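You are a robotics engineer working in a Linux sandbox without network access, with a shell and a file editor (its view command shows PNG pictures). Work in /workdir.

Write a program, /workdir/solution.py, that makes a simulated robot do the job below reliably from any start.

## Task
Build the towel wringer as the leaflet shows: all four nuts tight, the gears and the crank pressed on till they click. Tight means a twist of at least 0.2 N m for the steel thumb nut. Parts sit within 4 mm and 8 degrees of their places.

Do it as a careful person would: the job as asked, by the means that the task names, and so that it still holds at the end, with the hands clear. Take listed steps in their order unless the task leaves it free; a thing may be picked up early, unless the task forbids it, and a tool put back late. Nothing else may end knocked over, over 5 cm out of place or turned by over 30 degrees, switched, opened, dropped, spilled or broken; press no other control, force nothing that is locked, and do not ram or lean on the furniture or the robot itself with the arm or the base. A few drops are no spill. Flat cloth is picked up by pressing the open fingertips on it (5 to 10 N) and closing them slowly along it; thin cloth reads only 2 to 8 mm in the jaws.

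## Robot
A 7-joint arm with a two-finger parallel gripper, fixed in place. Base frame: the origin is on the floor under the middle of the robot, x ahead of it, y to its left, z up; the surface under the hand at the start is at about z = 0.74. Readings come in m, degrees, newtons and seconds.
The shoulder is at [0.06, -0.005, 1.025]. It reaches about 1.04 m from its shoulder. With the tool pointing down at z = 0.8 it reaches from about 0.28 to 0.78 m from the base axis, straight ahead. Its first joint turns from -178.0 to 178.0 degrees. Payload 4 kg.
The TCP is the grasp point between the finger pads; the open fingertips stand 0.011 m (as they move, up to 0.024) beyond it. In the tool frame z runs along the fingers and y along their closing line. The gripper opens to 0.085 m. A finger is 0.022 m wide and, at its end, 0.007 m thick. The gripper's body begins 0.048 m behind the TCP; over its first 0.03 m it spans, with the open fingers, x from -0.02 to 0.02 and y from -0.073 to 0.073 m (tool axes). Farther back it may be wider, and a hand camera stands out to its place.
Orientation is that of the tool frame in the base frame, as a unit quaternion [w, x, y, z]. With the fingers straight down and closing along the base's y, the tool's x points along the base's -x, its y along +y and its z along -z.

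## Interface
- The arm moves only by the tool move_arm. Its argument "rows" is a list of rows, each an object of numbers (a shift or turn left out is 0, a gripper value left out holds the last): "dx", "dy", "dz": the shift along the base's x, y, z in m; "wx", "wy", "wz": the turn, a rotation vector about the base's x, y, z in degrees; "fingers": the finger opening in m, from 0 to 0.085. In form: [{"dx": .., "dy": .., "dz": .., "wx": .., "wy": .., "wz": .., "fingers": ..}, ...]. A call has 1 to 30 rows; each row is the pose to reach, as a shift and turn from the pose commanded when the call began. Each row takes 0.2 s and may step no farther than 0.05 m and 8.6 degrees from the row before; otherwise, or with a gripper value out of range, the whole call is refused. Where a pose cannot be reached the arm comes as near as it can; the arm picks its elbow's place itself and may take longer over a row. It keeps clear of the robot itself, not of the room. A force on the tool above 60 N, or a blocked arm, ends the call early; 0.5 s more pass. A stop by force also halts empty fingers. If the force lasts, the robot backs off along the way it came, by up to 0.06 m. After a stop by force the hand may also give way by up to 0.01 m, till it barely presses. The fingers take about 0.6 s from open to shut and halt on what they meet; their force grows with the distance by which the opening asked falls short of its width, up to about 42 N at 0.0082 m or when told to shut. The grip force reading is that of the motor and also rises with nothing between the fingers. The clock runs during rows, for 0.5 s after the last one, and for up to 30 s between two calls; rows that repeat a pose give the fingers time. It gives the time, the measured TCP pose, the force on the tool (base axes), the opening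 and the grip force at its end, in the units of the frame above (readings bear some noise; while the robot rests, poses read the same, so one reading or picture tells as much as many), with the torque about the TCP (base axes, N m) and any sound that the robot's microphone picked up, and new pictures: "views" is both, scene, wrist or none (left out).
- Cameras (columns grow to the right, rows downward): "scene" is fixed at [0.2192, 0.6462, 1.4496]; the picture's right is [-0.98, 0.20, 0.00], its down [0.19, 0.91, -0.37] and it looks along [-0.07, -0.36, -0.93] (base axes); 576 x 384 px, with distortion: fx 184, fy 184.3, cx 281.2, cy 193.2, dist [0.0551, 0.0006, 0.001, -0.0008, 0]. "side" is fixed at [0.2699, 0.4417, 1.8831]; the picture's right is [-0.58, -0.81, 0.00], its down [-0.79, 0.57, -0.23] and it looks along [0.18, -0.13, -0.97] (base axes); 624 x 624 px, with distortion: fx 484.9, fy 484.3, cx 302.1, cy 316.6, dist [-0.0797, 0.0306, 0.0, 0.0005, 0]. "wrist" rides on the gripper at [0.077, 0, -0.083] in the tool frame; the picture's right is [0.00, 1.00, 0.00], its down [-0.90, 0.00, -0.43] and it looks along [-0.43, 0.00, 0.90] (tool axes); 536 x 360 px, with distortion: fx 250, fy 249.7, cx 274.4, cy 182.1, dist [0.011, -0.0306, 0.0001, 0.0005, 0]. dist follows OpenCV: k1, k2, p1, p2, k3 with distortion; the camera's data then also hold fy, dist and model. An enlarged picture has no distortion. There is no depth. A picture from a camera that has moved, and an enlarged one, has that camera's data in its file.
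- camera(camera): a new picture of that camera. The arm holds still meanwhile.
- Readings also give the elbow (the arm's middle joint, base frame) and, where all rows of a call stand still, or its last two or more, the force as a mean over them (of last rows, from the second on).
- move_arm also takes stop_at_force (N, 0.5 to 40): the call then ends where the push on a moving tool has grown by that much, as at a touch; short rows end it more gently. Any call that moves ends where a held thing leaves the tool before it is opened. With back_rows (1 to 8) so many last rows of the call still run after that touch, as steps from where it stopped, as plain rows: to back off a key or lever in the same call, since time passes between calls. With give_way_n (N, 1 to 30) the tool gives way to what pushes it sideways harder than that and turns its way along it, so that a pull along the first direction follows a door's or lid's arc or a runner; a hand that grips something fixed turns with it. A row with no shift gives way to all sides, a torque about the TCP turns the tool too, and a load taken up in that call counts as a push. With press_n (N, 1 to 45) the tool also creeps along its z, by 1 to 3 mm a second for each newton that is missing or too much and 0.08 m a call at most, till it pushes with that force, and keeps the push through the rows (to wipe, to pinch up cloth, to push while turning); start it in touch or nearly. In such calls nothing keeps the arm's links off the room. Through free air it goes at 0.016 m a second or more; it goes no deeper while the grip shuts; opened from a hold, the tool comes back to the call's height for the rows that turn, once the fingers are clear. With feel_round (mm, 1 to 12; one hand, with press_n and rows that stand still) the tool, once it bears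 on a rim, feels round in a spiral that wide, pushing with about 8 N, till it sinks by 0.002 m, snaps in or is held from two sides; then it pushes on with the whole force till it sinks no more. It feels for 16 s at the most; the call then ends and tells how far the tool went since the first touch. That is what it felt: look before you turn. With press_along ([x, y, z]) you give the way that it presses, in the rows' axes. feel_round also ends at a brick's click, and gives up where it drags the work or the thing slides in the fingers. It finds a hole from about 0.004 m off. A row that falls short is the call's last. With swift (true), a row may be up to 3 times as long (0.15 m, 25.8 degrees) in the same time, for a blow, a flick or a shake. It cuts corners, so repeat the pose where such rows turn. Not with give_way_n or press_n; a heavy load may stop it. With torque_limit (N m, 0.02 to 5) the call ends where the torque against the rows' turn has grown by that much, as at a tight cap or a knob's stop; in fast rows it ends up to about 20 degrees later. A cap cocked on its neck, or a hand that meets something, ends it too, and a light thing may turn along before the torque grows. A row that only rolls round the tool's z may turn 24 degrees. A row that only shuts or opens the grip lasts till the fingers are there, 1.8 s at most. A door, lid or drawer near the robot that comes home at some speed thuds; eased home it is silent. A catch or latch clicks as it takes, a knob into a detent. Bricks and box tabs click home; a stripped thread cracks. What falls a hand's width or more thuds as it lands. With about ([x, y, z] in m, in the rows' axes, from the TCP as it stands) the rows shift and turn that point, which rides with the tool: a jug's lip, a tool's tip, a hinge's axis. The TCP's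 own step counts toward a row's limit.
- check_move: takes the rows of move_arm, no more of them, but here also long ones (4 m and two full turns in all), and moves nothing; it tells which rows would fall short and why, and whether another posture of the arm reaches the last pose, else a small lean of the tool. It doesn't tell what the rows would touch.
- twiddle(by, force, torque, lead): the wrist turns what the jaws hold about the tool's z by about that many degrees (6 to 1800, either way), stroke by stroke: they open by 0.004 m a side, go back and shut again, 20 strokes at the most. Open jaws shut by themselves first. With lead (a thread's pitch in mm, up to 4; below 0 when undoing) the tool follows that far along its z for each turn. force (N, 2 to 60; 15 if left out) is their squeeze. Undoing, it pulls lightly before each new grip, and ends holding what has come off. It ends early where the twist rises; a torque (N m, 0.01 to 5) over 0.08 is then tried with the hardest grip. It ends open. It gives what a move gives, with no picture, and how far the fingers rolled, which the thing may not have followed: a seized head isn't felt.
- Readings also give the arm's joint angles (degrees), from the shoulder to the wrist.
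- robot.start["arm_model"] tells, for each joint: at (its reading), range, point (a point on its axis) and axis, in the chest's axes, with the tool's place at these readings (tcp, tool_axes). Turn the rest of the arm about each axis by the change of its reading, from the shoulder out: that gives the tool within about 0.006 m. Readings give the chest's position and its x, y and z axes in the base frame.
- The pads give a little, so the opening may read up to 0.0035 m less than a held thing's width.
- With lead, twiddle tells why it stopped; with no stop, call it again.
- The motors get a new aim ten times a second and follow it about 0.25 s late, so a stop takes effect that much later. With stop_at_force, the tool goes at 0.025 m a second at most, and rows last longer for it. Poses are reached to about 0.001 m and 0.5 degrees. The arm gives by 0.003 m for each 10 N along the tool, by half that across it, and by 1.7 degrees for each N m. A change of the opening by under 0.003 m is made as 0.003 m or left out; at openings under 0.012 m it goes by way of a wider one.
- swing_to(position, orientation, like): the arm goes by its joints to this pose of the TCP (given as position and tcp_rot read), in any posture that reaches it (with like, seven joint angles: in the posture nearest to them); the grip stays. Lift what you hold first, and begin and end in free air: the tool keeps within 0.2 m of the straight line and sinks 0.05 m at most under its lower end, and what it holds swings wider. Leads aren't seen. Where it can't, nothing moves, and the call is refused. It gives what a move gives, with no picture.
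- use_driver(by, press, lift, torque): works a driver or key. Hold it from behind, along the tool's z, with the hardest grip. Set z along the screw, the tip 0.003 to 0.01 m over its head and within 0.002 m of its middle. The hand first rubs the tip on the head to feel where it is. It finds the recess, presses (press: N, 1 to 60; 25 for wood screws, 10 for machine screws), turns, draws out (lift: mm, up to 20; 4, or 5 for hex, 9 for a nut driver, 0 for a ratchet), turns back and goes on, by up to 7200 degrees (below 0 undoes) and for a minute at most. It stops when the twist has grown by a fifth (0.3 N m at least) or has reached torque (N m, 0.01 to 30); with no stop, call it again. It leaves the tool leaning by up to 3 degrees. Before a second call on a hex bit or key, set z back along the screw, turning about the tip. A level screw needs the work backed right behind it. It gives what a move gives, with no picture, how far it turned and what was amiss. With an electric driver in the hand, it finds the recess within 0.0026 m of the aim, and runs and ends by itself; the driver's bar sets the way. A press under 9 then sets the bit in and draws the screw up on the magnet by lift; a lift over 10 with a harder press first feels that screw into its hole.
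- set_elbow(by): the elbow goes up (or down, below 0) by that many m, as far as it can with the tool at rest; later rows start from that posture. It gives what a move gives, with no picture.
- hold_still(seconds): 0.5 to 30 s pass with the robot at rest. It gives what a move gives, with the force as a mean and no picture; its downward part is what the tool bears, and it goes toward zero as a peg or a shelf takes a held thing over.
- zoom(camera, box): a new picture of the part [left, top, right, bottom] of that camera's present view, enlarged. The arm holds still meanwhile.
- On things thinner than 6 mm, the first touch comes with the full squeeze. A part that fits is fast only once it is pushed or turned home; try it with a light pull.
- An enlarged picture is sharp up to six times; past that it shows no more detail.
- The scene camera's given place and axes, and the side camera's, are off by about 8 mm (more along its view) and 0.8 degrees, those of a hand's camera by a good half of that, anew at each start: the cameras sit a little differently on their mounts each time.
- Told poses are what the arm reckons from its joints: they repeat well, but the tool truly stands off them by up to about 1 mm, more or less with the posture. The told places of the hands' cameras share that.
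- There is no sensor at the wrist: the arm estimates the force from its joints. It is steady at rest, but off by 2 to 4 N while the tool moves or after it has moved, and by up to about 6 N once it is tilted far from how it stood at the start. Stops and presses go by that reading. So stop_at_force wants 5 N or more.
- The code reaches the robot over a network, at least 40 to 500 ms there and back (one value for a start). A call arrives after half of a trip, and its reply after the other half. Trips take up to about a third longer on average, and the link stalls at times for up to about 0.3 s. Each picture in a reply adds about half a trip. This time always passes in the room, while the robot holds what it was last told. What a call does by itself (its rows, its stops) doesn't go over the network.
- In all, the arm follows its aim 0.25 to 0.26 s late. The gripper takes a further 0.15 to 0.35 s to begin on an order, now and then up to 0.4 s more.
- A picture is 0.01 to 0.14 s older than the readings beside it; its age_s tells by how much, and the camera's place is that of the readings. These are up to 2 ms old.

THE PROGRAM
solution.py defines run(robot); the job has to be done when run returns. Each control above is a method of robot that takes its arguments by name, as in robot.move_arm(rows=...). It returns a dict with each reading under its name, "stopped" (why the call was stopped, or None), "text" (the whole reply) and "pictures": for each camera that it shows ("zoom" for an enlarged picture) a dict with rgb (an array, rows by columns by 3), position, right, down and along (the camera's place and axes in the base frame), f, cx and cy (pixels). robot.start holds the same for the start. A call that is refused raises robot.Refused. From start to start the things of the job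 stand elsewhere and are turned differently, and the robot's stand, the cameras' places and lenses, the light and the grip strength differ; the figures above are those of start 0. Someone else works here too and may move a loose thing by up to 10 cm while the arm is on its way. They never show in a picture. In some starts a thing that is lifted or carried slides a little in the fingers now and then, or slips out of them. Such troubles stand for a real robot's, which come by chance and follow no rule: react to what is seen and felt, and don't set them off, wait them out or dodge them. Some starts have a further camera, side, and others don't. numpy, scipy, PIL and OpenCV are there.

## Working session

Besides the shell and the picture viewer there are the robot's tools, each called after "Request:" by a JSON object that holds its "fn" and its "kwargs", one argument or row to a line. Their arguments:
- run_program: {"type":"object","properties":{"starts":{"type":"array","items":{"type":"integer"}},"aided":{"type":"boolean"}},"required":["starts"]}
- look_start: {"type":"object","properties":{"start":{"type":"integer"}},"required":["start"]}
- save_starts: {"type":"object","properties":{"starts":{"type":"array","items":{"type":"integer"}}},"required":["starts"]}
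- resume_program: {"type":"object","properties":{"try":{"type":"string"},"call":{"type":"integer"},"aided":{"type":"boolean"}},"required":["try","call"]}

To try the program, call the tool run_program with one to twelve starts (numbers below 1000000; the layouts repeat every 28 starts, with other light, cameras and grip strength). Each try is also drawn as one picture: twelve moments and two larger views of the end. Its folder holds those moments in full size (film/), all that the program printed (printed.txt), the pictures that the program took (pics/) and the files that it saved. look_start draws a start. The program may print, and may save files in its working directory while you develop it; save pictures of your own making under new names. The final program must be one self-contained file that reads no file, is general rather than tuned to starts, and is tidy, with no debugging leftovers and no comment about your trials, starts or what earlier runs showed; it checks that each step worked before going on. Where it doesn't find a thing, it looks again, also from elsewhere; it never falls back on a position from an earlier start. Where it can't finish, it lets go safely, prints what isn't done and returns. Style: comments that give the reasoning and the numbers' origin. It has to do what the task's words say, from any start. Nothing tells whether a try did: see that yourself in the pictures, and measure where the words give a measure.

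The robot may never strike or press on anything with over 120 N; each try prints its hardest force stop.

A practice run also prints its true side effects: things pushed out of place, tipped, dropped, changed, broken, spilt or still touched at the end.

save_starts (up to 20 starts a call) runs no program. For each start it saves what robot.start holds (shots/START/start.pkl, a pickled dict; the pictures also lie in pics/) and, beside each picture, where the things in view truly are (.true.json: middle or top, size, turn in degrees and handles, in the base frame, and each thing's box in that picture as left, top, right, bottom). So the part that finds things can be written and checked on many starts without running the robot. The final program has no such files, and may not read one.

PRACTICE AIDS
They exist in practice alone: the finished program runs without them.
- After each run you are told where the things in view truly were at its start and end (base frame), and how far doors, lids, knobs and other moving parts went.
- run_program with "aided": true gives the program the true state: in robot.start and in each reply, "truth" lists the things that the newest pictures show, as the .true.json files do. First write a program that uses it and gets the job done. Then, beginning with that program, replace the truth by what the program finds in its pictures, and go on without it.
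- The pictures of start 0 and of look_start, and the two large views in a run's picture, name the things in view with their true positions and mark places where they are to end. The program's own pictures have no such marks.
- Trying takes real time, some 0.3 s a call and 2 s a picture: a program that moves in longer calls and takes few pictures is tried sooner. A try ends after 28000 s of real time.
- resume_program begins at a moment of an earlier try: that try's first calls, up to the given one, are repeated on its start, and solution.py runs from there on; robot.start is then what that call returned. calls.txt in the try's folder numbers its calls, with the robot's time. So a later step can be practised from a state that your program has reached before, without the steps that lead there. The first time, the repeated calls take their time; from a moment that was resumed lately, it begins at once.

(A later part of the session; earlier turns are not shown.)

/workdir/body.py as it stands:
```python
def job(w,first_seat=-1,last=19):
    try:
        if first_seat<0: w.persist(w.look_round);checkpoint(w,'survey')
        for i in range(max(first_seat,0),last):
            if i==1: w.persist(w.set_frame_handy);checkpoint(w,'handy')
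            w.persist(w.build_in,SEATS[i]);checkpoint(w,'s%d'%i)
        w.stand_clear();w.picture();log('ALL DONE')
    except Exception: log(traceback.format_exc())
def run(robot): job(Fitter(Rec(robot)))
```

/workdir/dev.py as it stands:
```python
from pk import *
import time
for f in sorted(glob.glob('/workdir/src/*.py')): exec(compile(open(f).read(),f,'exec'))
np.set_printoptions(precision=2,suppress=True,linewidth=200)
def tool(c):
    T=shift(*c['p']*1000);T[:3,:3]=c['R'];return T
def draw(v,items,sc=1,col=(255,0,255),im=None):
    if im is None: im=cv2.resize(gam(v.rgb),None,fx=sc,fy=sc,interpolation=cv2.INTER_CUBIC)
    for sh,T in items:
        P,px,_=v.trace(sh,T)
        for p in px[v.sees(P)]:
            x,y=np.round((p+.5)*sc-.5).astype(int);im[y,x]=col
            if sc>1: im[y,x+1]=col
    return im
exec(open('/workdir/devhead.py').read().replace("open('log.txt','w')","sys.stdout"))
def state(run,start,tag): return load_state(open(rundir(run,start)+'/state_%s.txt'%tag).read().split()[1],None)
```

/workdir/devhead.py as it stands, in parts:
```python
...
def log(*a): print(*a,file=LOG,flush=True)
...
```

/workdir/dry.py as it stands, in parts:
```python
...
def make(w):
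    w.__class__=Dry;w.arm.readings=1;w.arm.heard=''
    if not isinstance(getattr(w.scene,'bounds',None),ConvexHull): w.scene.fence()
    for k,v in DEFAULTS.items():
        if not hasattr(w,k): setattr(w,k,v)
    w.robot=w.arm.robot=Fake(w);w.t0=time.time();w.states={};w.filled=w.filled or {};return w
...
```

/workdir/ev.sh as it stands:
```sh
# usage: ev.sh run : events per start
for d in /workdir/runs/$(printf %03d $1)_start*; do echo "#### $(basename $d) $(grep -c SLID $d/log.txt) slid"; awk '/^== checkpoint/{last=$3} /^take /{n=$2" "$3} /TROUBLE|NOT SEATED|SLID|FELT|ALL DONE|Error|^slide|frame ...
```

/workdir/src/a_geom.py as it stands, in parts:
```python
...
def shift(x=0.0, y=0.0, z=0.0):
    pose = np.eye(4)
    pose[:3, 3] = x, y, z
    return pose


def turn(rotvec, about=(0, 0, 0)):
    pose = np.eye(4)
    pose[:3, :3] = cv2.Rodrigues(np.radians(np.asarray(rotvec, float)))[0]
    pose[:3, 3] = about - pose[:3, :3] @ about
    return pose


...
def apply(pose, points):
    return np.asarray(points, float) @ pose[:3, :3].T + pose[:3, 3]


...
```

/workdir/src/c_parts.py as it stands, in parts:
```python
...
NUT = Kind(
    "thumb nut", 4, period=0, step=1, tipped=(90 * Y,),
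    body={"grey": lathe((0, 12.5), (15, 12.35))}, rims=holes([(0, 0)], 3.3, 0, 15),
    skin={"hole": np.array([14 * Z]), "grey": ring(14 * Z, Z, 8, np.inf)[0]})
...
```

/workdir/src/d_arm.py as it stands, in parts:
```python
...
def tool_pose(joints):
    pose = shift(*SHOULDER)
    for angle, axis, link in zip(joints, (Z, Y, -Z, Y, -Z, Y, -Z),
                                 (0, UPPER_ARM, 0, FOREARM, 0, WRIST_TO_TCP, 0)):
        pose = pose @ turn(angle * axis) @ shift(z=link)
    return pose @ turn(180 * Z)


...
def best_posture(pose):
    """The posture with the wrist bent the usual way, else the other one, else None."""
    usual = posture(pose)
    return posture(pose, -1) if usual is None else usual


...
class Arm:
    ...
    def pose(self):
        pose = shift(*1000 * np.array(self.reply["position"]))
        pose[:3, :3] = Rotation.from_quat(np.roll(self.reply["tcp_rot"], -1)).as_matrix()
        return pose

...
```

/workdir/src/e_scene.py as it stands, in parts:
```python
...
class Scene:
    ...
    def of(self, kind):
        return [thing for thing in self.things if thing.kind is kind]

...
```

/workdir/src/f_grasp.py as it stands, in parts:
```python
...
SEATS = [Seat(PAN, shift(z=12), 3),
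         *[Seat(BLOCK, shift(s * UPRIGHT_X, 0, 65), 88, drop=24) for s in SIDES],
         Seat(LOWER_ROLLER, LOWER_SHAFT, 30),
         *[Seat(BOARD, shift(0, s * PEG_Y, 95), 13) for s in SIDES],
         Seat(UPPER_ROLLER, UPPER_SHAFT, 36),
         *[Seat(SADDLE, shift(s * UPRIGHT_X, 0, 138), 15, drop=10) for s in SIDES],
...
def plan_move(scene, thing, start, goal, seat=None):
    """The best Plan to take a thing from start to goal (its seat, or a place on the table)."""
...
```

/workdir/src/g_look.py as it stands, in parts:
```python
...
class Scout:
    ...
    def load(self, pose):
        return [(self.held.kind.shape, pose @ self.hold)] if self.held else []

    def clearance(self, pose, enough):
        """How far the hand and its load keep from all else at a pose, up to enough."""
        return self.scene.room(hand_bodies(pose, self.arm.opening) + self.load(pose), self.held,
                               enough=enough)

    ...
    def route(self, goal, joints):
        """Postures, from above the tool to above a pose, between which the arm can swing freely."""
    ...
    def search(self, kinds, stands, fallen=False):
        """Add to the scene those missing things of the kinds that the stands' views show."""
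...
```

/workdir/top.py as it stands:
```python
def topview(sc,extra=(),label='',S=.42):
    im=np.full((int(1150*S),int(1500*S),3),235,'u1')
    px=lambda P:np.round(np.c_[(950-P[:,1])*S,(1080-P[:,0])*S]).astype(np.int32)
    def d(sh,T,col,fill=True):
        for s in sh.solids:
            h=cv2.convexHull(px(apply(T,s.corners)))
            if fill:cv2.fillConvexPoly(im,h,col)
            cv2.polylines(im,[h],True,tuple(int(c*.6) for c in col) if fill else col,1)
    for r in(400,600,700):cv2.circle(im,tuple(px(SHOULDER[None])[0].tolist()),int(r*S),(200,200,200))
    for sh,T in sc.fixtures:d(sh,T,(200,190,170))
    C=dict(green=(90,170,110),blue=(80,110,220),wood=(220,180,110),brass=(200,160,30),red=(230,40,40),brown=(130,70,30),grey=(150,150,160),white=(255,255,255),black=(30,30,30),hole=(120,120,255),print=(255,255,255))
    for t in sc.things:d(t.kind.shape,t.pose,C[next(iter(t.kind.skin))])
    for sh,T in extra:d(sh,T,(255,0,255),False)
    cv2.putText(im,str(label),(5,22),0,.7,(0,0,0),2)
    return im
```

Request:
{"fn": "run_program", "kwargs": {
  "starts": [52,54,56,57,60,61,63,64,66,68,71,76],
  "aided": true
}}

```text
start 52: the program ran to its end; ended at 2248 s after 820 calls; force stops 0; side effects: none; picture: runs/032_start52/film.png
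truly, at the start (base frame, m): wringer frame middle [0.618, 0.221, 0.841], turned 4.0 degrees; drip pan middle [0.42, 0.155, 0.751], turned -95.0 degrees; bearing block middle [0.85, 0.017, 0.753], turned 79.0 degrees; pressure saddle middle [0.695, 0.06, 0.752], turned -30.0 degrees; coil spring middle [0.606, 0.074, 0.753], turned -156.0 degrees; bearing block middle [0.538, -0.069, 0.753], turned 95.0 degrees; pressure saddle middle [0.348, -0.065, 0.752], turned -136.0 degrees; coil spring middle [0.396, -0.13, 0.753], turned 4.0 degrees; lower roller middle [0.397, 0.559, 0.768], turned 173.0 degrees; upper roller middle [0.478, 0.557, 0.768], turned 172.0 degrees; feed board middle [0.644, 0.508, 0.762], turned -88.0 degrees; feed board middle [0.72, 0.51, 0.762], turned -88.0 degrees; bridge middle [0.643, -0.093, 0.762], turned -84.0 degrees; steel thumb nut middle [0.446, -0.275, 0.747], turned -123.0 degrees; steel thumb nut middle [0.502, -0.28, 0.747], turned -160.0 degrees; steel thumb nut middle [0.497, 0.096, 0.747], turned 179.0 degrees
truly, at the end (base frame, m): wringer frame middle [0.558, 0.244, 0.841], turned -11.0 degrees; drip pan middle [0.559, 0.244, 0.763], turned -12.0 degrees; bearing block middle [0.656, 0.224, 0.818], turned 169.0 degrees; pressure saddle middle [0.46, 0.263, 0.89], turned -11.0 degrees; coil spring middle [0.46, 0.263, 0.905], turned -164.0 degrees; bearing block middle [0.46, 0.263, 0.818], turned 169.0 degrees; pressure saddle middle [0.656, 0.224, 0.89], turned 169.0 degrees; coil spring middle [0.656, 0.224, 0.905], turned -68.0 degrees; lower roller middle [0.545, 0.247, 0.823], turned 79.0 degrees; upper roller middle [0.553, 0.244, 0.866], turned 79.0 degrees; feed board middle [0.545, 0.178, 0.839], turned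 169.0 degrees; feed board middle [0.571, 0.308, 0.839], turned 169.0 degrees; bridge middle [0.557, 0.243, 0.924], turned -11.0 degrees; steel thumb nut middle [0.465, 0.291, 0.935], turned -97.0 degrees; steel thumb nut middle [0.454, 0.236, 0.935], turned -106.0 degrees; steel thumb nut middle [0.661, 0.251, 0.935], turned 151.0 degrees

start 54: the program ran to its end; ended at 301 s after 126 calls; force stops 0; side effects: none; picture: runs/032_start54/film.png
truly, at the start (base frame, m): wringer frame middle [0.503, 0.093, 0.841], turned -92.0 degrees; drip pan middle [0.352, 0.093, 0.751], turned -87.0 degrees; bearing block middle [0.546, -0.446, 0.753], turned -106.0 degrees; pressure saddle middle [0.331, -0.244, 0.752], turned -72.0 degrees; coil spring middle [0.485, -0.069, 0.753], turned 155.0 degrees; bearing block middle [0.412, -0.097, 0.753], turned 33.0 degrees; pressure saddle middle [0.475, -0.403, 0.752], turned -67.0 degrees; coil spring middle [0.307, -0.387, 0.753], turned -80.0 degrees; lower roller middle [0.35, 0.385, 0.768], turned 161.0 degrees; upper roller middle [0.429, 0.367, 0.768], turned 160.0 degrees; feed board middle [0.537, 0.37, 0.762], turned -90.0 degrees; feed board middle [0.613, 0.37, 0.762], turned -90.0 degrees; bridge middle [0.645, -0.269, 0.762], turned -94.0 degrees; steel thumb nut middle [0.555, -0.139, 0.747], turned 75.0 degrees; steel thumb nut middle [0.459, -0.187, 0.747], turned 35.0 degrees; steel thumb nut middle [0.315, -0.045, 0.747], turned 164.0 degrees
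truly, at the end (base frame, m): wringer frame middle [0.503, 0.093, 0.841], turned -92.0 degrees; drip pan middle [0.469, 0.095, 0.768], turned 88.0 degrees; bearing block middle [0.546, -0.446, 0.753], turned -106.0 degrees; pressure saddle middle [0.331, -0.244, 0.752], turned -72.0 degrees; coil spring middle [0.485, -0.069, 0.753], turned 155.0 degrees; bearing block middle [0.412, -0.097, 0.753], turned 33.0 degrees; pressure saddle middle [0.475, -0.403, 0.752], turned -67.0 degrees; coil spring middle [0.307, -0.387, 0.753], turned -80.0 degrees; lower roller middle [0.35, 0.385, 0.768], turned 161.0 degrees; upper roller middle [0.429, 0.367, 0.768], turned 160.0 degrees; feed board middle [0.537, 0.37, 0.762], turned -90.0 degrees; feed board middle [0.613, 0.37, 0.762], turned -90.0 degrees; bridge middle [0.645, -0.269, 0.762], turned -94.0 degrees; steel thumb nut middle [0.555, -0.139, 0.747], turned 75.0 degrees; steel thumb nut middle [0.459, -0.187, 0.747], turned 35.0 degrees; steel thumb nut middle [0.315, -0.045, 0.747], turned 164.0 degrees

start 56: the program ran to its end; ended at 1289 s after 526 calls; force stops 0; side effects: none; picture: runs/032_start56/film.png
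truly, at the start (base frame, m): wringer frame middle [0.519, 0.271, 0.841], turned -86.0 degrees; drip pan middle [0.367, 0.27, 0.751], turned -93.0 degrees; bearing block middle [0.701, 0.202, 0.753], turned -109.0 degrees; pressure saddle middle [0.469, -0.231, 0.752], turned -8.0 degrees; coil spring middle [0.813, 0.032, 0.753], turned -100.0 degrees; bearing block middle [0.567, -0.269, 0.753], turned 157.0 degrees; pressure saddle middle [0.545, -0.018, 0.752], turned -16.0 degrees; coil spring middle [0.44, -0.183, 0.753], turned 49.0 degrees; lower roller middle [0.4, 0.602, 0.768], turned 166.0 degrees; upper roller middle [0.48, 0.591, 0.768], turned 166.0 degrees; feed board middle [0.581, 0.591, 0.762], turned -93.0 degrees; feed board middle [0.657, 0.587, 0.762], turned -93.0 degrees; bridge middle [0.665, -0.05, 0.762], turned -90.0 degrees; steel thumb nut middle [0.46, -0.055, 0.747], turned 31.0 degrees; steel thumb nut middle [0.724, 0.028, 0.747], turned 6.0 degrees; steel thumb nut middle [0.411, 0.021, 0.747], turned 117.0 degrees
truly, at the end (base frame, m): wringer frame middle [0.519, 0.271, 0.841], turned -86.0 degrees; drip pan middle [0.519, 0.271, 0.763], turned -86.0 degrees; bearing block middle [0.512, 0.37, 0.818], turned -86.0 degrees; pressure saddle middle [0.513, 0.37, 0.89], turned 94.0 degrees; coil spring middle [0.513, 0.37, 0.905], turned -128.0 degrees; bearing block middle [0.526, 0.171, 0.818], turned -86.0 degrees; pressure saddle middle [0.526, 0.17, 0.89], turned -86.0 degrees; coil spring middle [0.526, 0.17, 0.905], turned 124.0 degrees; lower roller middle [0.519, 0.256, 0.823], turned -176.0 degrees; upper roller middle [0.52, 0.266, 0.866], turned -176.0 degrees; feed board middle [0.586, 0.276, 0.839], turned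 -86.0 degrees; feed board middle [0.453, 0.266, 0.839], turned -86.0 degrees; bridge middle [0.52, 0.27, 0.924], turned 94.0 degrees; steel thumb nut middle [0.46, -0.055, 0.747], turned 31.0 degrees; steel thumb nut middle [0.554, 0.173, 0.935], turned 46.0 degrees; steel thumb nut middle [0.411, 0.021, 0.747], turned 117.0 degrees

start 57: the program ran to its end; ended at 1053 s after 469 calls; force stops 0; side effects: none; picture: runs/032_start57/film.png
truly, at the start (base frame, m): wringer frame middle [0.653, 0.197, 0.841], turned -100.0 degrees; drip pan middle [0.443, 0.13, 0.751], turned 92.0 degrees; bearing block middle [0.447, -0.086, 0.753], turned 38.0 degrees; pressure saddle middle [0.544, -0.209, 0.752], turned -74.0 degrees; coil spring middle [0.505, 0.118, 0.753], turned 175.0 degrees; bearing block middle [0.525, -0.165, 0.753], turned -99.0 degrees; pressure saddle middle [0.718, -0.267, 0.752], turned -70.0 degrees; coil spring middle [0.36, -0.096, 0.753], turned 146.0 degrees; lower roller middle [0.436, 0.471, 0.768], turned -177.0 degrees; upper roller middle [0.516, 0.483, 0.768], turned -178.0 degrees; feed board middle [0.656, 0.473, 0.762], turned -72.0 degrees; feed board middle [0.728, 0.497, 0.762], turned -72.0 degrees; bridge middle [0.675, -0.105, 0.762], turned -86.0 degrees; steel thumb nut middle [0.496, -0.02, 0.747], turned -152.0 degrees; steel thumb nut middle [0.558, -0.016, 0.747], turned -68.0 degrees; steel thumb nut middle [0.509, -0.086, 0.747], turned -120.0 degrees
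truly, at the end (base frame, m): wringer frame middle [0.621, 0.208, 0.841], turned -83.0 degrees; drip pan middle [0.621, 0.207, 0.763], turned -83.0 degrees; bearing block middle [0.633, 0.108, 0.818], turned 97.0 degrees; pressure saddle middle [0.633, 0.109, 0.89], turned -83.0 degrees; coil spring middle [0.505, 0.118, 0.753], turned 175.0 degrees; bearing block middle [0.609, 0.307, 0.818], turned -83.0 degrees; pressure saddle middle [0.609, 0.308, 0.89], turned -83.0 degrees; coil spring middle [0.36, -0.096, 0.753], turned 146.0 degrees; lower roller middle [0.623, 0.192, 0.823], turned -173.0 degrees; upper roller middle [0.622, 0.203, 0.866], turned -173.0 degrees; feed board middle [0.687, 0.217, 0.839], turned -83.0 degrees; feed board middle [0.555, 0.2, 0.839], turned -83.0 degrees; bridge middle [0.675, -0.105, 0.762], turned -86.0 degrees; steel thumb nut middle [0.496, -0.02, 0.747], turned -152.0 degrees; steel thumb nut middle [0.558, -0.016, 0.747], turned -68.0 degrees; steel thumb nut middle [0.509, -0.086, 0.747], turned -120.0 degrees

start 60: the program ran to its end; ended at 1127 s after 531 calls; force stops 0; side effects: none; picture: runs/032_start60/film.png
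truly, at the start (base frame, m): wringer frame middle [0.655, -0.26, 0.841], turned 28.0 degrees; drip pan middle [0.502, -0.145, 0.751], turned 58.0 degrees; bearing block middle [0.399, -0.387, 0.753], turned -122.0 degrees; pressure saddle middle [0.296, -0.331, 0.752], turned -129.0 degrees; coil spring middle [0.239, -0.497, 0.753], turned 84.0 degrees; bearing block middle [0.206, -0.435, 0.753], turned -148.0 degrees; pressure saddle middle [0.31, -0.661, 0.752], turned -14.0 degrees; coil spring middle [0.404, -0.309, 0.753], turned 96.0 degrees; lower roller middle [0.685, 0.089, 0.768], turned 136.0 degrees; upper roller middle [0.749, 0.04, 0.768], turned 136.0 degrees; feed board middle [0.884, -0.023, 0.762], turned -141.0 degrees; feed board middle [0.932, -0.082, 0.762], turned -141.0 degrees; bridge middle [0.437, -0.554, 0.762], turned -135.0 degrees; steel thumb nut middle [0.344, -0.368, 0.747], turned -139.0 degrees; steel thumb nut middle [0.524, -0.578, 0.747], turned -101.0 degrees; steel thumb nut middle [0.44, -0.26, 0.747], turned -172.0 degrees
truly, at the end (base frame, m): wringer frame middle [0.572, -0.241, 0.841], turned 14.0 degrees; drip pan middle [0.573, -0.239, 0.763], turned 14.0 degrees; bearing block middle [0.475, -0.264, 0.818], turned -166.0 degrees; pressure saddle middle [0.475, -0.265, 0.89], turned -166.0 degrees; coil spring middle [0.667, -0.205, 0.906], turned 81.0 degrees; bearing block middle [0.67, -0.216, 0.818], turned -166.0 degrees; pressure saddle middle [0.669, -0.217, 0.89], turned 14.0 degrees; coil spring middle [0.476, -0.265, 0.905], turned -63.0 degrees; lower roller middle [0.559, -0.243, 0.823], turned 104.0 degrees; upper roller middle [0.568, -0.243, 0.866], turned 104.0 degrees; feed board middle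 [0.589, -0.305, 0.839], turned -166.0 degrees; feed board middle [0.557, -0.177, 0.839], turned -166.0 degrees; bridge middle [0.572, -0.24, 0.924], turned -166.0 degrees; steel thumb nut middle [0.482, -0.292, 0.935], turned -167.0 degrees; steel thumb nut middle [0.524, -0.578, 0.747], turned -101.0 degrees; steel thumb nut middle [0.385, -0.222, 0.747], turned -174.0 degrees

start 61: the program ran to its end; ended at 1132 s after 528 calls; force stops 0; side effects: none; picture: runs/032_start61/film.png
truly, at the start (base frame, m): wringer frame middle [0.397, 0.479, 0.841], turned -75.0 degrees; drip pan middle [0.247, 0.3, 0.751], turned -57.0 degrees; bearing block middle [0.546, 0.233, 0.753], turned -80.0 degrees; pressure saddle middle [0.396, 0.158, 0.752], turned -152.0 degrees; coil spring middle [0.746, 0.093, 0.753], turned -20.0 degrees; bearing block middle [0.749, 0.158, 0.753], turned 163.0 degrees; pressure saddle middle [0.469, 0.167, 0.752], turned -3.0 degrees; coil spring middle [0.572, 0.197, 0.753], turned -41.0 degrees; lower roller middle [0.034, 0.523, 0.768], turned -136.0 degrees; upper roller middle [0.085, 0.585, 0.768], turned -136.0 degrees; feed board middle [0.19, 0.719, 0.762], turned -57.0 degrees; feed board middle [0.254, 0.76, 0.762], turned -57.0 degrees; bridge middle [0.643, 0.313, 0.762], turned -42.0 degrees; steel thumb nut middle [0.439, 0.22, 0.747], turned -121.0 degrees; steel thumb nut middle [0.6, 0.407, 0.747], turned 174.0 degrees; steel thumb nut middle [0.486, 0.293, 0.747], turned -150.0 degrees
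truly, at the end (base frame, m): wringer frame middle [0.377, 0.477, 0.841], turned -65.0 degrees; drip pan middle [0.378, 0.477, 0.763], turned 115.0 degrees; bearing block middle [0.419, 0.386, 0.818], turned -65.0 degrees; pressure saddle middle [0.335, 0.569, 0.89], turned -65.0 degrees; coil spring middle [0.334, 0.569, 0.905], turned 65.0 degrees; bearing block middle [0.335, 0.568, 0.818], turned 115.0 degrees; pressure saddle middle [0.419, 0.386, 0.89], turned -65.0 degrees; coil spring middle [0.418, 0.386, 0.905], turned -23.0 degrees; lower roller middle [0.382, 0.464, 0.823], turned -155.0 degrees; upper roller middle [0.379, 0.473, 0.866], turned -155.0 degrees; feed board middle [0.317, 0.45, 0.839], turned -65.0 degrees; feed board middle [0.437, 0.506, 0.839], turned -65.0 degrees; bridge middle [0.378, 0.477, 0.924], turned 115.0 degrees; steel thumb nut middle [0.439, 0.22, 0.747], turned -121.0 degrees; steel thumb nut middle [0.6, 0.407, 0.747], turned 174.0 degrees; steel thumb nut middle [0.444, 0.398, 0.935], turned -135.0 degrees

start 63: the program ran to its end; ended at 1331 s after 522 calls; force stops 0; side effects: none; picture: runs/032_start63/film.png
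truly, at the start (base frame, m): wringer frame middle [0.618, 0.182, 0.841], turned 138.0 degrees; drip pan middle [0.389, 0.217, 0.751], turned -88.0 degrees; bearing block middle [0.339, -0.212, 0.753], turned 21.0 degrees; pressure saddle middle [0.562, -0.083, 0.752], turned -85.0 degrees; coil spring middle [0.472, -0.124, 0.753], turned 109.0 degrees; bearing block middle [0.734, -0.025, 0.753], turned 6.0 degrees; pressure saddle middle [0.629, -0.003, 0.752], turned 111.0 degrees; coil spring middle [0.381, -0.275, 0.753], turned -33.0 degrees; lower roller middle [0.43, 0.487, 0.768], turned -179.0 degrees; upper roller middle [0.511, 0.496, 0.768], turned -180.0 degrees; feed board middle [0.632, 0.482, 0.762], turned -79.0 degrees; feed board middle [0.706, 0.497, 0.762], turned -79.0 degrees; bridge middle [0.665, -0.15, 0.762], turned -90.0 degrees; steel thumb nut middle [0.396, -0.363, 0.747], turned -149.0 degrees; steel thumb nut middle [0.536, -0.037, 0.747], turned 35.0 degrees; steel thumb nut middle [0.36, -0.16, 0.747], turned 78.0 degrees
truly, at the end (base frame, m): wringer frame middle [0.602, 0.186, 0.841], turned 143.0 degrees; drip pan middle [0.602, 0.185, 0.763], turned -37.0 degrees; bearing block middle [0.521, 0.246, 0.818], turned 143.0 degrees; pressure saddle middle [0.521, 0.246, 0.89], turned -37.0 degrees; coil spring middle [0.683, 0.127, 0.905], turned 160.0 degrees; bearing block middle [0.682, 0.127, 0.818], turned 143.0 degrees; pressure saddle middle [0.682, 0.126, 0.89], turned 143.0 degrees; coil spring middle [0.521, 0.246, 0.905], turned 0.0 degrees; lower roller middle [0.59, 0.196, 0.823], turned 53.0 degrees; upper roller middle [0.597, 0.189, 0.866], turned 53.0 degrees; feed board middle [0.563, 0.133, 0.839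], turned 143.0 degrees; feed board middle [0.642, 0.24, 0.839], turned 143.0 degrees; bridge middle [0.602, 0.186, 0.924], turned -36.0 degrees; steel thumb nut middle [0.505, 0.224, 0.935], turned -65.0 degrees; steel thumb nut middle [0.536, -0.037, 0.747], turned 35.0 degrees; steel thumb nut middle [0.36, -0.16, 0.747], turned 78.0 degrees

start 64: the program ran to its end; ended at 1222 s after 488 calls; force stops 0; side effects: none; picture: runs/032_start64/film.png
truly, at the start (base frame, m): wringer frame middle [0.583, 0.232, 0.841], turned -90.0 degrees; drip pan middle [0.32, 0.301, 0.751], turned 83.0 degrees; bearing block middle [0.505, -0.009, 0.753], turned -30.0 degrees; pressure saddle middle [0.461, 0.108, 0.752], turned -125.0 degrees; coil spring middle [0.499, -0.08, 0.753], turned -110.0 degrees; bearing block middle [0.63, -0.244, 0.753], turned -103.0 degrees; pressure saddle middle [0.387, -0.059, 0.752], turned 144.0 degrees; coil spring middle [0.312, 0.132, 0.753], turned -93.0 degrees; lower roller middle [0.38, 0.546, 0.768], turned -178.0 degrees; upper roller middle [0.459, 0.557, 0.768], turned -179.0 degrees; feed board middle [0.574, 0.578, 0.762], turned -66.0 degrees; feed board middle [0.644, 0.609, 0.762], turned -66.0 degrees; bridge middle [0.642, -0.051, 0.762], turned -102.0 degrees; steel thumb nut middle [0.453, 0.309, 0.747], turned -158.0 degrees; steel thumb nut middle [0.33, -0.124, 0.747], turned 50.0 degrees; steel thumb nut middle [0.428, -0.219, 0.747], turned -161.0 degrees
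truly, at the end (base frame, m): wringer frame middle [0.583, 0.232, 0.841], turned -90.0 degrees; drip pan middle [0.583, 0.231, 0.763], turned -90.0 degrees; bearing block middle [0.583, 0.332, 0.818], turned -90.0 degrees; pressure saddle middle [0.583, 0.332, 0.89], turned -89.0 degrees; coil spring middle [0.584, 0.131, 0.905], turned -58.0 degrees; bearing block middle [0.584, 0.131, 0.818], turned -90.0 degrees; pressure saddle middle [0.584, 0.131, 0.89], turned 90.0 degrees; coil spring middle [0.582, 0.332, 0.905], turned 48.0 degrees; lower roller middle [0.583, 0.217, 0.823], turned -180.0 degrees; upper roller middle [0.584, 0.227, 0.866], turned -180.0 degrees; feed board middle [0.65, 0.233, 0.839], turned -89.0 degrees; feed board middle [0.517, 0.232, 0.839], turned -90.0 degrees; bridge middle [0.583, 0.232, 0.924], turned -89.0 degrees; steel thumb nut middle [0.453, 0.309, 0.747], turned -158.0 degrees; steel thumb nut middle [0.33, -0.124, 0.747], turned 50.0 degrees; steel thumb nut middle [0.428, -0.219, 0.747], turned -161.0 degrees

start 66: the program ran to its end; ended at 1830 s after 683 calls; force stops 0; side effects: none; picture: runs/032_start66/film.png
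truly, at the start (base frame, m): wringer frame middle [0.585, 0.282, 0.841], turned -1.0 degrees; drip pan middle [0.367, 0.224, 0.751], turned -86.0 degrees; bearing block middle [0.579, -0.209, 0.753], turned -162.0 degrees; pressure saddle middle [0.756, 0.148, 0.752], turned -27.0 degrees; coil spring middle [0.355, 0.102, 0.753], turned -67.0 degrees; bearing block middle [0.344, -0.064, 0.753], turned -180.0 degrees; pressure saddle middle [0.366, -0.001, 0.752], turned -78.0 degrees; coil spring middle [0.691, 0.116, 0.753], turned 84.0 degrees; lower roller middle [0.393, 0.505, 0.768], turned 179.0 degrees; upper roller middle [0.473, 0.512, 0.768], turned 178.0 degrees; feed board middle [0.693, 0.515, 0.762], turned -82.0 degrees; feed board middle [0.768, 0.525, 0.762], turned -82.0 degrees; bridge middle [0.667, -0.058, 0.762], turned -84.0 degrees; steel thumb nut middle [0.675, -0.223, 0.747], turned -7.0 degrees; steel thumb nut middle [0.483, 0.085, 0.747], turned -39.0 degrees; steel thumb nut middle [0.408, -0.321, 0.747], turned -161.0 degrees
truly, at the end (base frame, m): wringer frame middle [0.547, 0.177, 0.841], turned 57.0 degrees; drip pan middle [0.548, 0.177, 0.763], turned 57.0 degrees; bearing block middle [0.492, 0.094, 0.818], turned -123.0 degrees; pressure saddle middle [0.493, 0.093, 0.89], turned 57.0 degrees; coil spring middle [0.602, 0.26, 0.905], turned 143.0 degrees; bearing block middle [0.602, 0.261, 0.818], turned -123.0 degrees; pressure saddle middle [0.602, 0.26, 0.89], turned 57.0 degrees; coil spring middle [0.492, 0.094, 0.905], turned 102.0 degrees; lower roller middle [0.538, 0.165, 0.823], turned 147.0 degrees; upper roller middle [0.544, 0.172, 0.866], turned 147.0 degrees; feed board middle [0.603, 0.141, 0.839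], turned -123.0 degrees; feed board middle [0.492, 0.212, 0.839], turned 56.0 degrees; bridge middle [0.547, 0.178, 0.924], turned 57.0 degrees; steel thumb nut middle [0.515, 0.078, 0.935], turned -30.0 degrees; steel thumb nut middle [0.454, -0.083, 0.747], turned -35.0 degrees; steel thumb nut middle [0.408, -0.321, 0.747], turned -161.0 degrees

start 68: the program ran to its end; ended at 1301 s after 587 calls; force stops 0; side effects: none; picture: runs/032_start68/film.png
truly, at the start (base frame, m): wringer frame middle [0.335, 0.549, 0.841], turned -130.0 degrees; drip pan middle [0.168, 0.448, 0.751], turned -36.0 degrees; bearing block middle [0.476, 0.28, 0.753], turned 87.0 degrees; pressure saddle middle [0.427, 0.377, 0.752], turned 53.0 degrees; coil spring middle [0.492, 0.428, 0.753], turned 28.0 degrees; bearing block middle [0.522, 0.132, 0.753], turned -43.0 degrees; pressure saddle middle [0.443, 0.172, 0.752], turned 177.0 degrees; coil spring middle [0.256, 0.361, 0.753], turned 36.0 degrees; lower roller middle [0.009, 0.657, 0.768], turned -130.0 degrees; upper roller middle [0.054, 0.724, 0.768], turned -131.0 degrees; feed board middle [0.153, 0.817, 0.762], turned -38.0 degrees; feed board middle [0.2, 0.877, 0.762], turned -38.0 degrees; bridge middle [0.618, 0.408, 0.762], turned -46.0 degrees; steel thumb nut middle [0.728, 0.41, 0.747], turned 20.0 degrees; steel thumb nut middle [0.295, 0.335, 0.747], turned 119.0 degrees; steel thumb nut middle [0.399, 0.306, 0.747], turned -97.0 degrees
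truly, at the end (base frame, m): wringer frame middle [0.361, 0.451, 0.841], turned -89.0 degrees; drip pan middle [0.362, 0.452, 0.763], turned -89.0 degrees; bearing block middle [0.359, 0.552, 0.818], turned 91.0 degrees; pressure saddle middle [0.362, 0.352, 0.89], turned -89.0 degrees; coil spring middle [0.358, 0.552, 0.905], turned 62.0 degrees; bearing block middle [0.362, 0.351, 0.818], turned -89.0 degrees; pressure saddle middle [0.359, 0.552, 0.89], turned 91.0 degrees; coil spring middle [0.362, 0.351, 0.905], turned -48.0 degrees; lower roller middle [0.36, 0.437, 0.823], turned -179.0 degrees; upper roller middle [0.362, 0.447, 0.866], turned -179.0 degrees; feed board middle [0.427, 0.453, 0.839], turned -89.0 degrees; feed board middle [0.295, 0.45, 0.839], turned 91.0 degrees; bridge middle [0.361, 0.452, 0.924], turned -89.0 degrees; steel thumb nut middle [0.728, 0.41, 0.747], turned 20.0 degrees; steel thumb nut middle [0.408, 0.252, 0.747], turned 126.0 degrees; steel thumb nut middle [0.39, 0.352, 0.935], turned -98.0 degrees

start 71: the program ran to its end; ended at 1404 s after 600 calls; force stops 0; side effects: none; picture: runs/032_start71/film.png
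truly, at the start (base frame, m): wringer frame middle [0.346, 0.431, 0.841], turned -45.0 degrees; drip pan middle [0.258, 0.261, 0.751], turned -42.0 degrees; bearing block middle [0.344, 0.609, 0.753], turned -32.0 degrees; pressure saddle middle [0.478, 0.54, 0.752], turned 58.0 degrees; coil spring middle [0.443, 0.056, 0.753], turned 141.0 degrees; bearing block middle [0.715, 0.254, 0.753], turned 129.0 degrees; pressure saddle middle [0.26, 0.351, 0.752], turned -8.0 degrees; coil spring middle [0.542, 0.491, 0.753], turned 62.0 degrees; lower roller middle [0.055, 0.545, 0.768], turned -139.0 degrees; upper roller middle [0.111, 0.603, 0.768], turned -140.0 degrees; feed board middle [0.226, 0.766, 0.762], turned -63.0 degrees; feed board middle [0.294, 0.8, 0.762], turned -63.0 degrees; bridge middle [0.573, 0.266, 0.762], turned -49.0 degrees; steel thumb nut middle [0.569, 0.1, 0.747], turned 33.0 degrees; steel thumb nut middle [0.476, 0.127, 0.747], turned 64.0 degrees; steel thumb nut middle [0.406, 0.24, 0.747], turned -125.0 degrees
truly, at the end (base frame, m): wringer frame middle [0.346, 0.431, 0.841], turned -45.0 degrees; drip pan middle [0.346, 0.432, 0.763], turned -45.0 degrees; bearing block middle [0.417, 0.36, 0.818], turned -45.0 degrees; pressure saddle middle [0.417, 0.361, 0.89], turned 135.0 degrees; coil spring middle [0.276, 0.502, 0.905], turned 167.0 degrees; bearing block middle [0.275, 0.502, 0.818], turned 135.0 degrees; pressure saddle middle [0.276, 0.503, 0.89], turned -45.0 degrees; coil spring middle [0.418, 0.361, 0.905], turned 86.0 degrees; lower roller middle [0.356, 0.421, 0.823], turned -135.0 degrees; upper roller middle [0.351, 0.428, 0.866], turned -135.0 degrees; feed board middle [0.393, 0.479, 0.839], turned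 -45.0 degrees; feed board middle [0.299, 0.385, 0.839], turned -45.0 degrees; bridge middle [0.346, 0.431, 0.924], turned -45.0 degrees; steel thumb nut middle [0.295, 0.522, 0.935], turned 64.0 degrees; steel thumb nut middle [0.437, 0.381, 0.935], turned 77.0 degrees; steel thumb nut middle [0.397, 0.341, 0.935], turned -100.0 degrees

start 76: the program ran to its end; ended at 1076 s after 502 calls; force stops 0; side effects: none; picture: runs/032_start76/film.png
truly, at the start (base frame, m): wringer frame middle [0.36, 0.544, 0.841], turned -45.0 degrees; drip pan middle [0.187, 0.47, 0.751], turned -12.0 degrees; bearing block middle [0.284, 0.303, 0.753], turned -111.0 degrees; pressure saddle middle [0.667, 0.562, 0.752], turned -86.0 degrees; coil spring middle [0.514, 0.454, 0.753], turned 125.0 degrees; bearing block middle [0.555, 0.181, 0.753], turned -168.0 degrees; pressure saddle middle [0.579, 0.521, 0.752], turned -150.0 degrees; coil spring middle [0.602, 0.26, 0.753], turned 2.0 degrees; lower roller middle [0.011, 0.626, 0.768], turned -114.0 degrees; upper roller middle [0.037, 0.702, 0.768], turned -115.0 degrees; feed board middle [0.145, 0.765, 0.762], turned -53.0 degrees; feed board middle [0.205, 0.81, 0.762], turned -53.0 degrees; bridge middle [0.636, 0.362, 0.762], turned -41.0 degrees; steel thumb nut middle [0.592, 0.141, 0.747], turned 106.0 degrees; steel thumb nut middle [0.642, 0.048, 0.747], turned 167.0 degrees; steel thumb nut middle [0.449, 0.239, 0.747], turned -133.0 degrees
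truly, at the end (base frame, m): wringer frame middle [0.34, 0.533, 0.841], turned -34.0 degrees; drip pan middle [0.339, 0.534, 0.763], turned -34.0 degrees; bearing block middle [0.257, 0.589, 0.818], turned -34.0 degrees; pressure saddle middle [0.257, 0.589, 0.89], turned -34.0 degrees; coil spring middle [0.257, 0.59, 0.905], turned -170.0 degrees; bearing block middle [0.424, 0.477, 0.818], turned 146.0 degrees; pressure saddle middle [0.423, 0.478, 0.89], turned 146.0 degrees; coil spring middle [0.424, 0.477, 0.905], turned 18.0 degrees; lower roller middle [0.352, 0.525, 0.823], turned -124.0 degrees; upper roller middle [0.345, 0.531, 0.866], turned -124.0 degrees; feed board middle [0.377, 0.589, 0.839], turned -34.0 degrees; feed board middle [0.304, 0.478, 0.839], turned -34.0 degrees; bridge middle [0.341, 0.534, 0.924], turned 146.0 degrees; steel thumb nut middle [0.592, 0.141, 0.747], turned 106.0 degrees; steel thumb nut middle [0.439, 0.501, 0.935], turned -134.0 degrees; steel thumb nut middle [0.449, 0.239, 0.747], turned -133.0 degrees
```

```bash
cd /workdir; sh ev.sh 32 | cut -c1-130 | awk '{k=$0; sub(/^ +[0-9]+ /,"",k); if(k!=p) print; p=k}' | grep -v -E "REFUSED|\) slide" | head -120; for s in 54 56 57 64 71; do tail -4 runs/032_start$s/log.txt | cut -c1-200; done; grep -v "True$" dry_all.txt | grep -v slide
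```

```text
#### 032_start52 1 slid
  182 >survey (drip pan) FELT to -1.7
  214 >s0 (drip pan) frame again [ 8.75 -1.12 0. ] [-0. 0. -0.02] 0.5902118582548513
  351 >s2 (lower roller) hold [0.3 0. 0. ] [-0. 1. -0.2] 0.62 [-1.4 0.1 -0. ] [ 0. 1.4 -0.4] 0.77 SLID
  726 >s10 (bridge 1.3) frame again [-0.58 0.32 0. ] [0. 0. 0.15] 0.5177798722782868
  1044 >s14 (thumb nut) FELT to 5.0
  1180 >s16 (gear 2.6) FELT to -1.1
  1273 >s18 (crank 2.4) ALL DONE
#### 032_start54 0 slid
  169 >survey (drip pan) #99 move_arm LEFT THE TOOL
  171 >survey (drip pan) TROUBLE a LEFT THE TOOL
  223 >survey (drip pan) TROUBLE the hand can't get a fitting grip on it
#### 032_start56 1 slid
  168 >survey (drip pan) TROUBLE it was no longer where it had been seen
  188 >survey (drip pan) hold [ 0.5 0.4 -0.2] [-0.3 0.4 -0. ] 0.43 [0.3 0.6 0.5] [-0.3 -2.2 0.2] 0.51 SLID
  656 >s9 (spring 0.4) #387 move_arm LEFT THE TOOL THUD
  657 >s9 (spring 0.4) TROUBLE a LEFT THE TOOL
  777 >s11 (thumb nut) #458 move_arm LEFT THE TOOL THUD
  779 >s11 (thumb nut) TROUBLE a LEFT THE TOOL
  871 >s12 (thumb nut) TROUBLE there is no free way
#### 032_start57 2 slid
  153 >survey (drip pan) #88 move_arm LEFT THE TOOL THUD
  154 >survey (drip pan) TROUBLE a LEFT THE TOOL
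  206 >survey (drip pan) FELT to -0.9
  239 >s0 (drip pan) frame again [-0.44 -0.11 0. ] [-0. -0. 0.4] 0.643639885989994
  420 >s3 (feed board) hold [-0.2 -0.3 0.1] [ 0.1 -1. 0.1] 0.73 [-0.2 -0.5 3. ] [0.3 0.6 0.2] 0.82 SLID
  484 >s4 (feed board) hold [-0.6 0. 0.3] [-0. -1.5 0.1] 0.75 [-0.1 0.3 3.5] [ 0.4 -0.1 -0.1] 0.86 SLID
  573 >s6 (pressure saddle) #343 move_arm LEFT THE TOOL THUD
  574 >s6 (pressure saddle) TROUBLE a LEFT THE TOOL
  691 >s8 (spring 1.0) TROUBLE it was no longer where it had been seen
  761 >s8 (spring 1.1) TROUBLE it was no longer where it had been seen
  776 >s8 (spring 1.0) TROUBLE it was no longer where it had been seen
#### 032_start60 2 slid
  206 >s0 (thumb nut) TROUBLE it was no longer where it had been seen
  230 >s0 (thumb nut) frame again [5.9 1.27 0. ] [-0. 0. -0.05] 0.5897282493140313
  412 >s3 (feed board) hold [-0.1 -0.1 0.1] [-0.1 -0.8 0.2] 0.74 [ 0. -0.2 4. ] [0.5 1.3 0.2] 0.86 SLID
  635 >s8 (spring 0.2) #381 swing_to LEFT THE TOOL THUD
  636 >s8 (spring 0.2) TROUBLE a LEFT THE TOOL
  707 >s9 (spring 2.2) hold [ 0.6 0. -0.2] [ 0. -0.2 0.2] 0.45 [-1.2 0.1 4.6] [ -0. -25.6 -0. ] 0.66 SLID
  726 >s9 (spring 2.2) FELT to 1.2
  867 >s12 (thumb nut) TROUBLE there is no free way
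#### 032_start61 1 slid
  196 > () missing ['thumb nut']
  230 >survey (drip pan) hold [-0.4 0.1 0.2] [-0.3 0.2 0.2] 0.42 [-0.4 -0.6 2.5] [0.3 1.3 0.1] 0.51 SLID
  239 >survey (drip pan) FELT to -0.1
  271 >s0 (drip pan) frame again [-1.05 -1.26 0. ] [-0. -0. -0.05] 0.627696145050663
  874 >s12 (thumb nut) TROUBLE there is no free way
#### 032_start63 2 slid
  234 >s0 (drip pan) frame again [ 1.56 -2.51 0. ] [-0. 0. 0.21] 0.5746068800269184
  269 >handy (bearing block) hold [ 1.6 0.3 -0. ] [-0. -0.1 0.1] 0.66 [-0.1 0.2 2.6] [-0.1 0.5 -0. ] 0.77 SLID
  369 >s2 (lower roller) hold [ 0.5 -0.3 0. ] [0. 0.9 0.2] 0.58 [-1.2 -0.3 -0. ] [0. 1.3 0.2] 0.74 SLID
  644 >s8 (spring 0.2) TROUBLE it was no longer where it had been seen
  863 >s12 (thumb nut) TROUBLE there is no free way
#### 032_start64 2 slid
  182 >survey (drip pan) hold [-0.3 -0.3 0.1] [ 0.3 -0.1 -0. ] 0.36 [ 0.4 -0.5 -0.5] [ 0.2 -2.4 -0.2] 0.45 SLID
  331 >s2 (lower roller) hold [ 0.3 -0.3 -0. ] [ 0. 0.7 -0. ] 0.58 [-1.4 -0.1 -0. ] [ 0. 0.9 -0.2] 0.72 SLID
  818 >s12 (thumb nut) TROUBLE there is no free way
#### 032_start66 0 slid
  268 >s0 (thumb nut) frame again [ 3.96 1.37 -0. ] [ 0. -0. 2.08] 0.4100106036972873
  315 >handy (bearing block) FELT to 8.0
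  417 >s2 (lower roller) FELT to -0.1
  467 >s3 (feed board) FELT to 0.4
  534 >s4 (feed board) FELT to 1.0
  672 >s7 (pressure saddle) FELT to 14.8
  689 >s7 (pressure saddle) FELT to 14.4
  706 >s7 (pressure saddle) FELT to 14.6
  709 >s7 (pressure saddle) TROUBLE it does not go in
  757 >s7 (pressure saddle) FELT to 14.2
  774 >s7 (pressure saddle) FELT to 14.3
  791 >s7 (pressure saddle) FELT to 14.2
  794 >s7 (pressure saddle) TROUBLE it does not go in
  842 >s7 (pressure saddle) FELT to 3.2
  944 >s9 (spring 1.3) FELT to 9.0
  961 >s9 (spring 1.3) FELT to -0.1
  1013 >s10 (bridge 1.3) FELT to -0.8
  1057 >s11 (thumb nut) frame again [-4.73 4.98 -0. ] [-0. 0. 0.79] 0.43151836066669386
  1082 >s11 (thumb nut) FELT to 7.4
  1135 >s12 (thumb nut) TROUBLE there is no free way
#### 032_start68 0 slid
  326 >s0 (thumb nut) frame again [2.9 4.9 0. ] [-0. -0. 0.12] 0.533942935441384
  953 >s12 (thumb nut) TROUBLE there is no free way
#### 032_start71 0 slid
  943 >s14 (thumb nut) TROUBLE there is no free way
#### 032_start76 1 slid
  194 >survey (drip pan) hold [ 0.3 -0.2 -0.1] [0.2 0. 0. ] 0.31 [-0.2 0.2 -0.5] [-0.1 4.5 -0.1] 0.40 SLID
  230 >s0 (drip pan) frame again [ 0.15 -1.6 0. ] [-0. -0. 0.2] 0.5944999791933395
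  831 >s12 (thumb nut) TROUBLE there is no free way
  File "solution.py", line 1887, in fetch
    raise Trouble("the hand can't get a fitting grip on it")
<run_path>.Trouble: the hand can't get a fitting grip on it

  File "solution.py", line 1352, in detour
    raise Trouble("there is no free way")
<run_path>.Trouble: there is no free way

  File "solution.py", line 1617, in still_there
    raise Trouble("it was no longer where it had been seen")
<run_path>.Trouble: it was no longer where it had been seen

  File "solution.py", line 1352, in detour
    raise Trouble("there is no free way")
<run_path>.Trouble: there is no free way

  File "solution.py", line 1352, in detour
    raise Trouble("there is no free way")
<run_path>.Trouble: there is no free way

#### start 5 calls 411 pics 127 cpu 357 stopovers 0 vias 0 False
  after s14 !! survey
  after s14 TROUBLE it is nowhere to be seen
```

```bash
cd /workdir && sed -n '806,822p' runs/032_start64/log.txt | cut -c1-190; tail -22 runs/032_start64/log.txt | grep File; cat > t.py <<'E'
exec(open('dry.py').read())
w=make(state(32,64,'s12'))
sc=w.scene;seat=SEATS[13]
for t in sc.of(NUT):
    if t.built_in is None:
        plan=plan_move(sc,t,t.pose,sc.frame.pose@seat.pose,seat)
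        goal=plan.pick.pose@plan.pick.tool@shift(z=-55)
        print(plan.cost,w.clearance(w.arm.aim,30),w.arm.opening,w.arm.joints,[x.round() for x in w.route(goal,best_posture(goal))])
print(w.clearance(tool_pose(w.arm.joints),30),(tool_pose(w.arm.joints)-w.arm.aim)[:3,3])
E
python t.py
```

```text
  #481 move_arm {'rows': 10} t 1210.5 [611.8 132.1 955.7] F [-0.1, -2.8, -0.7] w 34.3 0.1 q [42, 50, 64, 68, -44, 86, -61]  
  #482 move_arm {'rows': 2, 'stop_at_force': 15} t 1211.8 [611.8 131.8 955.8] F [-0.1, -2.7, -0.6] w 34.3 0.0 q [42, 50, 64, 68, -44, 86, -61]  
  #483 move_arm {'rows': 3} t 1213.3 [611.8 131.8 955.7] F [0.0, -2.6, -0.6] w 34.3 0.1 q [42, 50, 64, 68, -44, 86, -61]  
  #484 zoom pic 159
  #485 move_arm {'rows': 11} t 1217.4 [611.7 131.7 955.6] F [1.8, 1.3, -0.6] w 34.3 0.1 q [-14, 55, -68, 66, 49, 88, 60]  
  #486 zoom pic 160
nut at [ 0.02 -0.14 -0.18] 0.7659917191910374
  #487 move_arm {'rows': 3, 'stop_at_force': 15} t 1220.4 [611.6 131.8 985.8] F [-0.2, 0.8, -2.1] w 34.3 0.0 q [-13, 53, -68, 62, 48, 91, 61]  
== checkpoint s12 call 487 real 1950
take thumb nut 0.2 [ 427.02 -219.32  747.36] [ 0.    0.   28.41] [ 0.  0. -1.] 14.0 0
  #488 move_arm {'rows': 1} t 1222.0 [611.5 131.6 985.4] F [-0.2, 0.8, -2.0] w 39.2 0.0 q [-13, 53, -68, 62, 48, 91, 61]  {'mean force': [-0.25, 0.74, -1.99]}
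route 1 245.79161082317057
TROUBLE there is no free way
take thumb nut 0.2 [ 427.02 -219.32  747.36] [ 0.    0.   28.41] [ 0.  0. -1.] 14.0 0
route 1 245.79161082317057
TROUBLE there is no free way
take thumb nut 0.2 [ 427.02 -219.32  747.36] [ 0.    0.   28.41] [ 0.  0. -1.] 14.0 0
  File "solution.py", line 2186, in job
  File "solution.py", line 2104, in persist
  File "solution.py", line 2086, in build_in
  File "solution.py", line 1879, in fetch
  File "solution.py", line 1621, in take
  File "solution.py", line 1388, in travel
  File "solution.py", line 1352, in detour
0.1753675839063827 19.67857910687664 34.3 [-12.9  52.8 -68.1  61.9  47.6  91.2  61.3] [array([13., 38.,  0., 63., -0., 79., 90.]), array([-31.,  21.,   0.,  97.,  -0.,  62.,  21.])]
2.0286811529797197 19.67857910687664 34.3 [-12.9  52.8 -68.1  61.9  47.6  91.2  61.3] [array([13., 38.,  0., 63., -0., 79., 90.]), array([-25.,   8.,   0., 115.,  -0.,  57.,  15.])]
0.22903720090817128 19.67857910687664 34.3 [-12.9  52.8 -68.1  61.9  47.6  91.2  61.3] [array([13., 38.,  0., 63., -0., 79., 90.]), array([ 38.,  28.,   0.,  79.,  -0.,  72., 132.])]
11.073397749840911 [ 8.49  4.48 -8.6 ]
```

```bash
cd /workdir && cat > t.py <<'E'
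exec(open('dev.py').read())
import re
S=pickle.load(open('shots/0/start.pkl','rb'));print(S['arm_model'])
R=[]
for l in open('runs/032_start64/log.txt'):
    m=re.search(r' t [\d.]+ \[(.*?)\] F.* q \[(.*?)\]',l)
    if m:
        p=np.array(m[1].split(),float);q=np.array(m[2].split(','),float);R.append((q[2],*apply(turn(-q[0]*Z),tool_pose(q)[:3,3]-p)))
R=np.array(R)
for lo,hi in((-90,-40),(-40,-10),(-10,10),(10,40),(40,90)):
    s=R[(R[:,0]>lo)&(R[:,0]<=hi)];print(lo,hi,len(s),s.mean(0),s.std(0))
E
python t.py; grep -n "q \[" runs/032_start64/log.txt | sed -n '/#455 /,/#480 /p' | sed -E 's/.*(#[0-9]+ [a-z_]+).* q (\[[^]]*\]).*/\1 \2/' | paste - -
```

```text
{'at': [-1.12, 12.83, 33.54, 82.41, -7.09, 86.88, -145.55], 'range': [[-175.0, 175.0], [-126.0, 126.0], [-175.0, 175.0], [2.0, 145.0], [-175.0, 175.0], [-117.0, 117.0], [-175.0, 175.0]], 'point': [[0.06, 0.0, -0.1284], [0.0599, -0.0054, 0.0], [0.1065, -0.0127, 0.2051], [0.1567, -0.0083, 0.4095], [0.332, -0.1206, 0.3973], [0.4194, -0.1802, 0.3915], [0.4196, -0.1799, 0.2241]], 'axis': [[0.0, 0.0, 1.0], [0.0195, 0.9998, 0.0], [-0.222, 0.0043, -0.975], [0.5549, 0.8229, -0.1227], [-0.8241, 0.5638, 0.0546], [0.5647, 0.8253, 0.0006], [-0.0002, -0.0006, 1.0]], 'slides': [False, False, False, False, False, False, False], 'tcp': [0.4196, -0.1798, 0.082], 'tool_axes': [[-1.0, -0.0011, -0.0002], [-0.0011, 1.0, 0.0006], [0.0002, 0.0006, -1.0]]}
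-90 -40 23 [-65.91   5.69   7.52  -8.98] [6.12 2.95 3.04 3.89]
-40 -10 8 [-19.12   5.94  -0.03  -1.72] [8.37 2.29 6.45 2.94]
-10 10 276 [-0.84 -0.1  -1.22 -0.27] [2.48 2.6  3.64 3.55]
10 40 8 [16.12 -0.56  0.33  2.72] [4.28 2.48 5.18 1.22]
40 90 12 [69.   -5.85  9.49 10.98] [3.14 2.89 2.06 2.03]
#455 move_arm [-13, 54, -66, 65, 47, 87, 103]	#456 move_arm [44, 52, 71, 68, -48, 89, -101]
#457 move_arm [-14, 56, -72, 65, 52, 90, 100]	#458 move_arm [-14, 56, -72, 65, 52, 90, 100]
#459 move_arm [44, 53, 73, 69, -50, 90, -100]	#460 move_arm [-13, 54, -66, 66, 48, 87, 102]
#461 move_arm [-13, 54, -66, 66, 48, 87, 102]	#462 move_arm [44, 52, 71, 69, -48, 89, -101]
#463 move_arm [-14, 56, -72, 65, 52, 90, 100]	#464 move_arm [-14, 56, -72, 65, 52, 90, 100]
#465 move_arm [44, 53, 72, 68, -49, 90, -100]	#466 move_arm [-13, 54, -66, 65, 48, 87, 102]
#467 move_arm [-13, 54, -66, 65, 48, 87, 102]	#468 move_arm [44, 52, 71, 69, -48, 88, -101]
#469 move_arm [-12, 52, -63, 65, 45, 86, 104]	#470 move_arm [-12, 52, -63, 66, 45, 86, 104]
#471 move_arm [44, 52, 71, 69, -48, 89, -101]	#472 move_arm [-13, 53, -63, 66, 45, 86, 104]
#473 move_arm [-12, 52, -63, 66, 45, 86, 104]	#474 move_arm [44, 52, 70, 69, -48, 88, -100]
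#475 move_arm [-13, 52, -63, 66, 45, 85, 104]	#476 move_arm [-13, 52, -63, 66, 45, 85, 104]
#477 move_arm [-6, 46, -42, 66, 29, 79, 86]	#478 move_arm [-2, 43, -31, 65, 21, 77, 77]
#479 move_arm [-2, 43, -31, 66, 21, 76, 76]	#480 twiddle [0, 42, -26, 66, 18, 76, 59]
```

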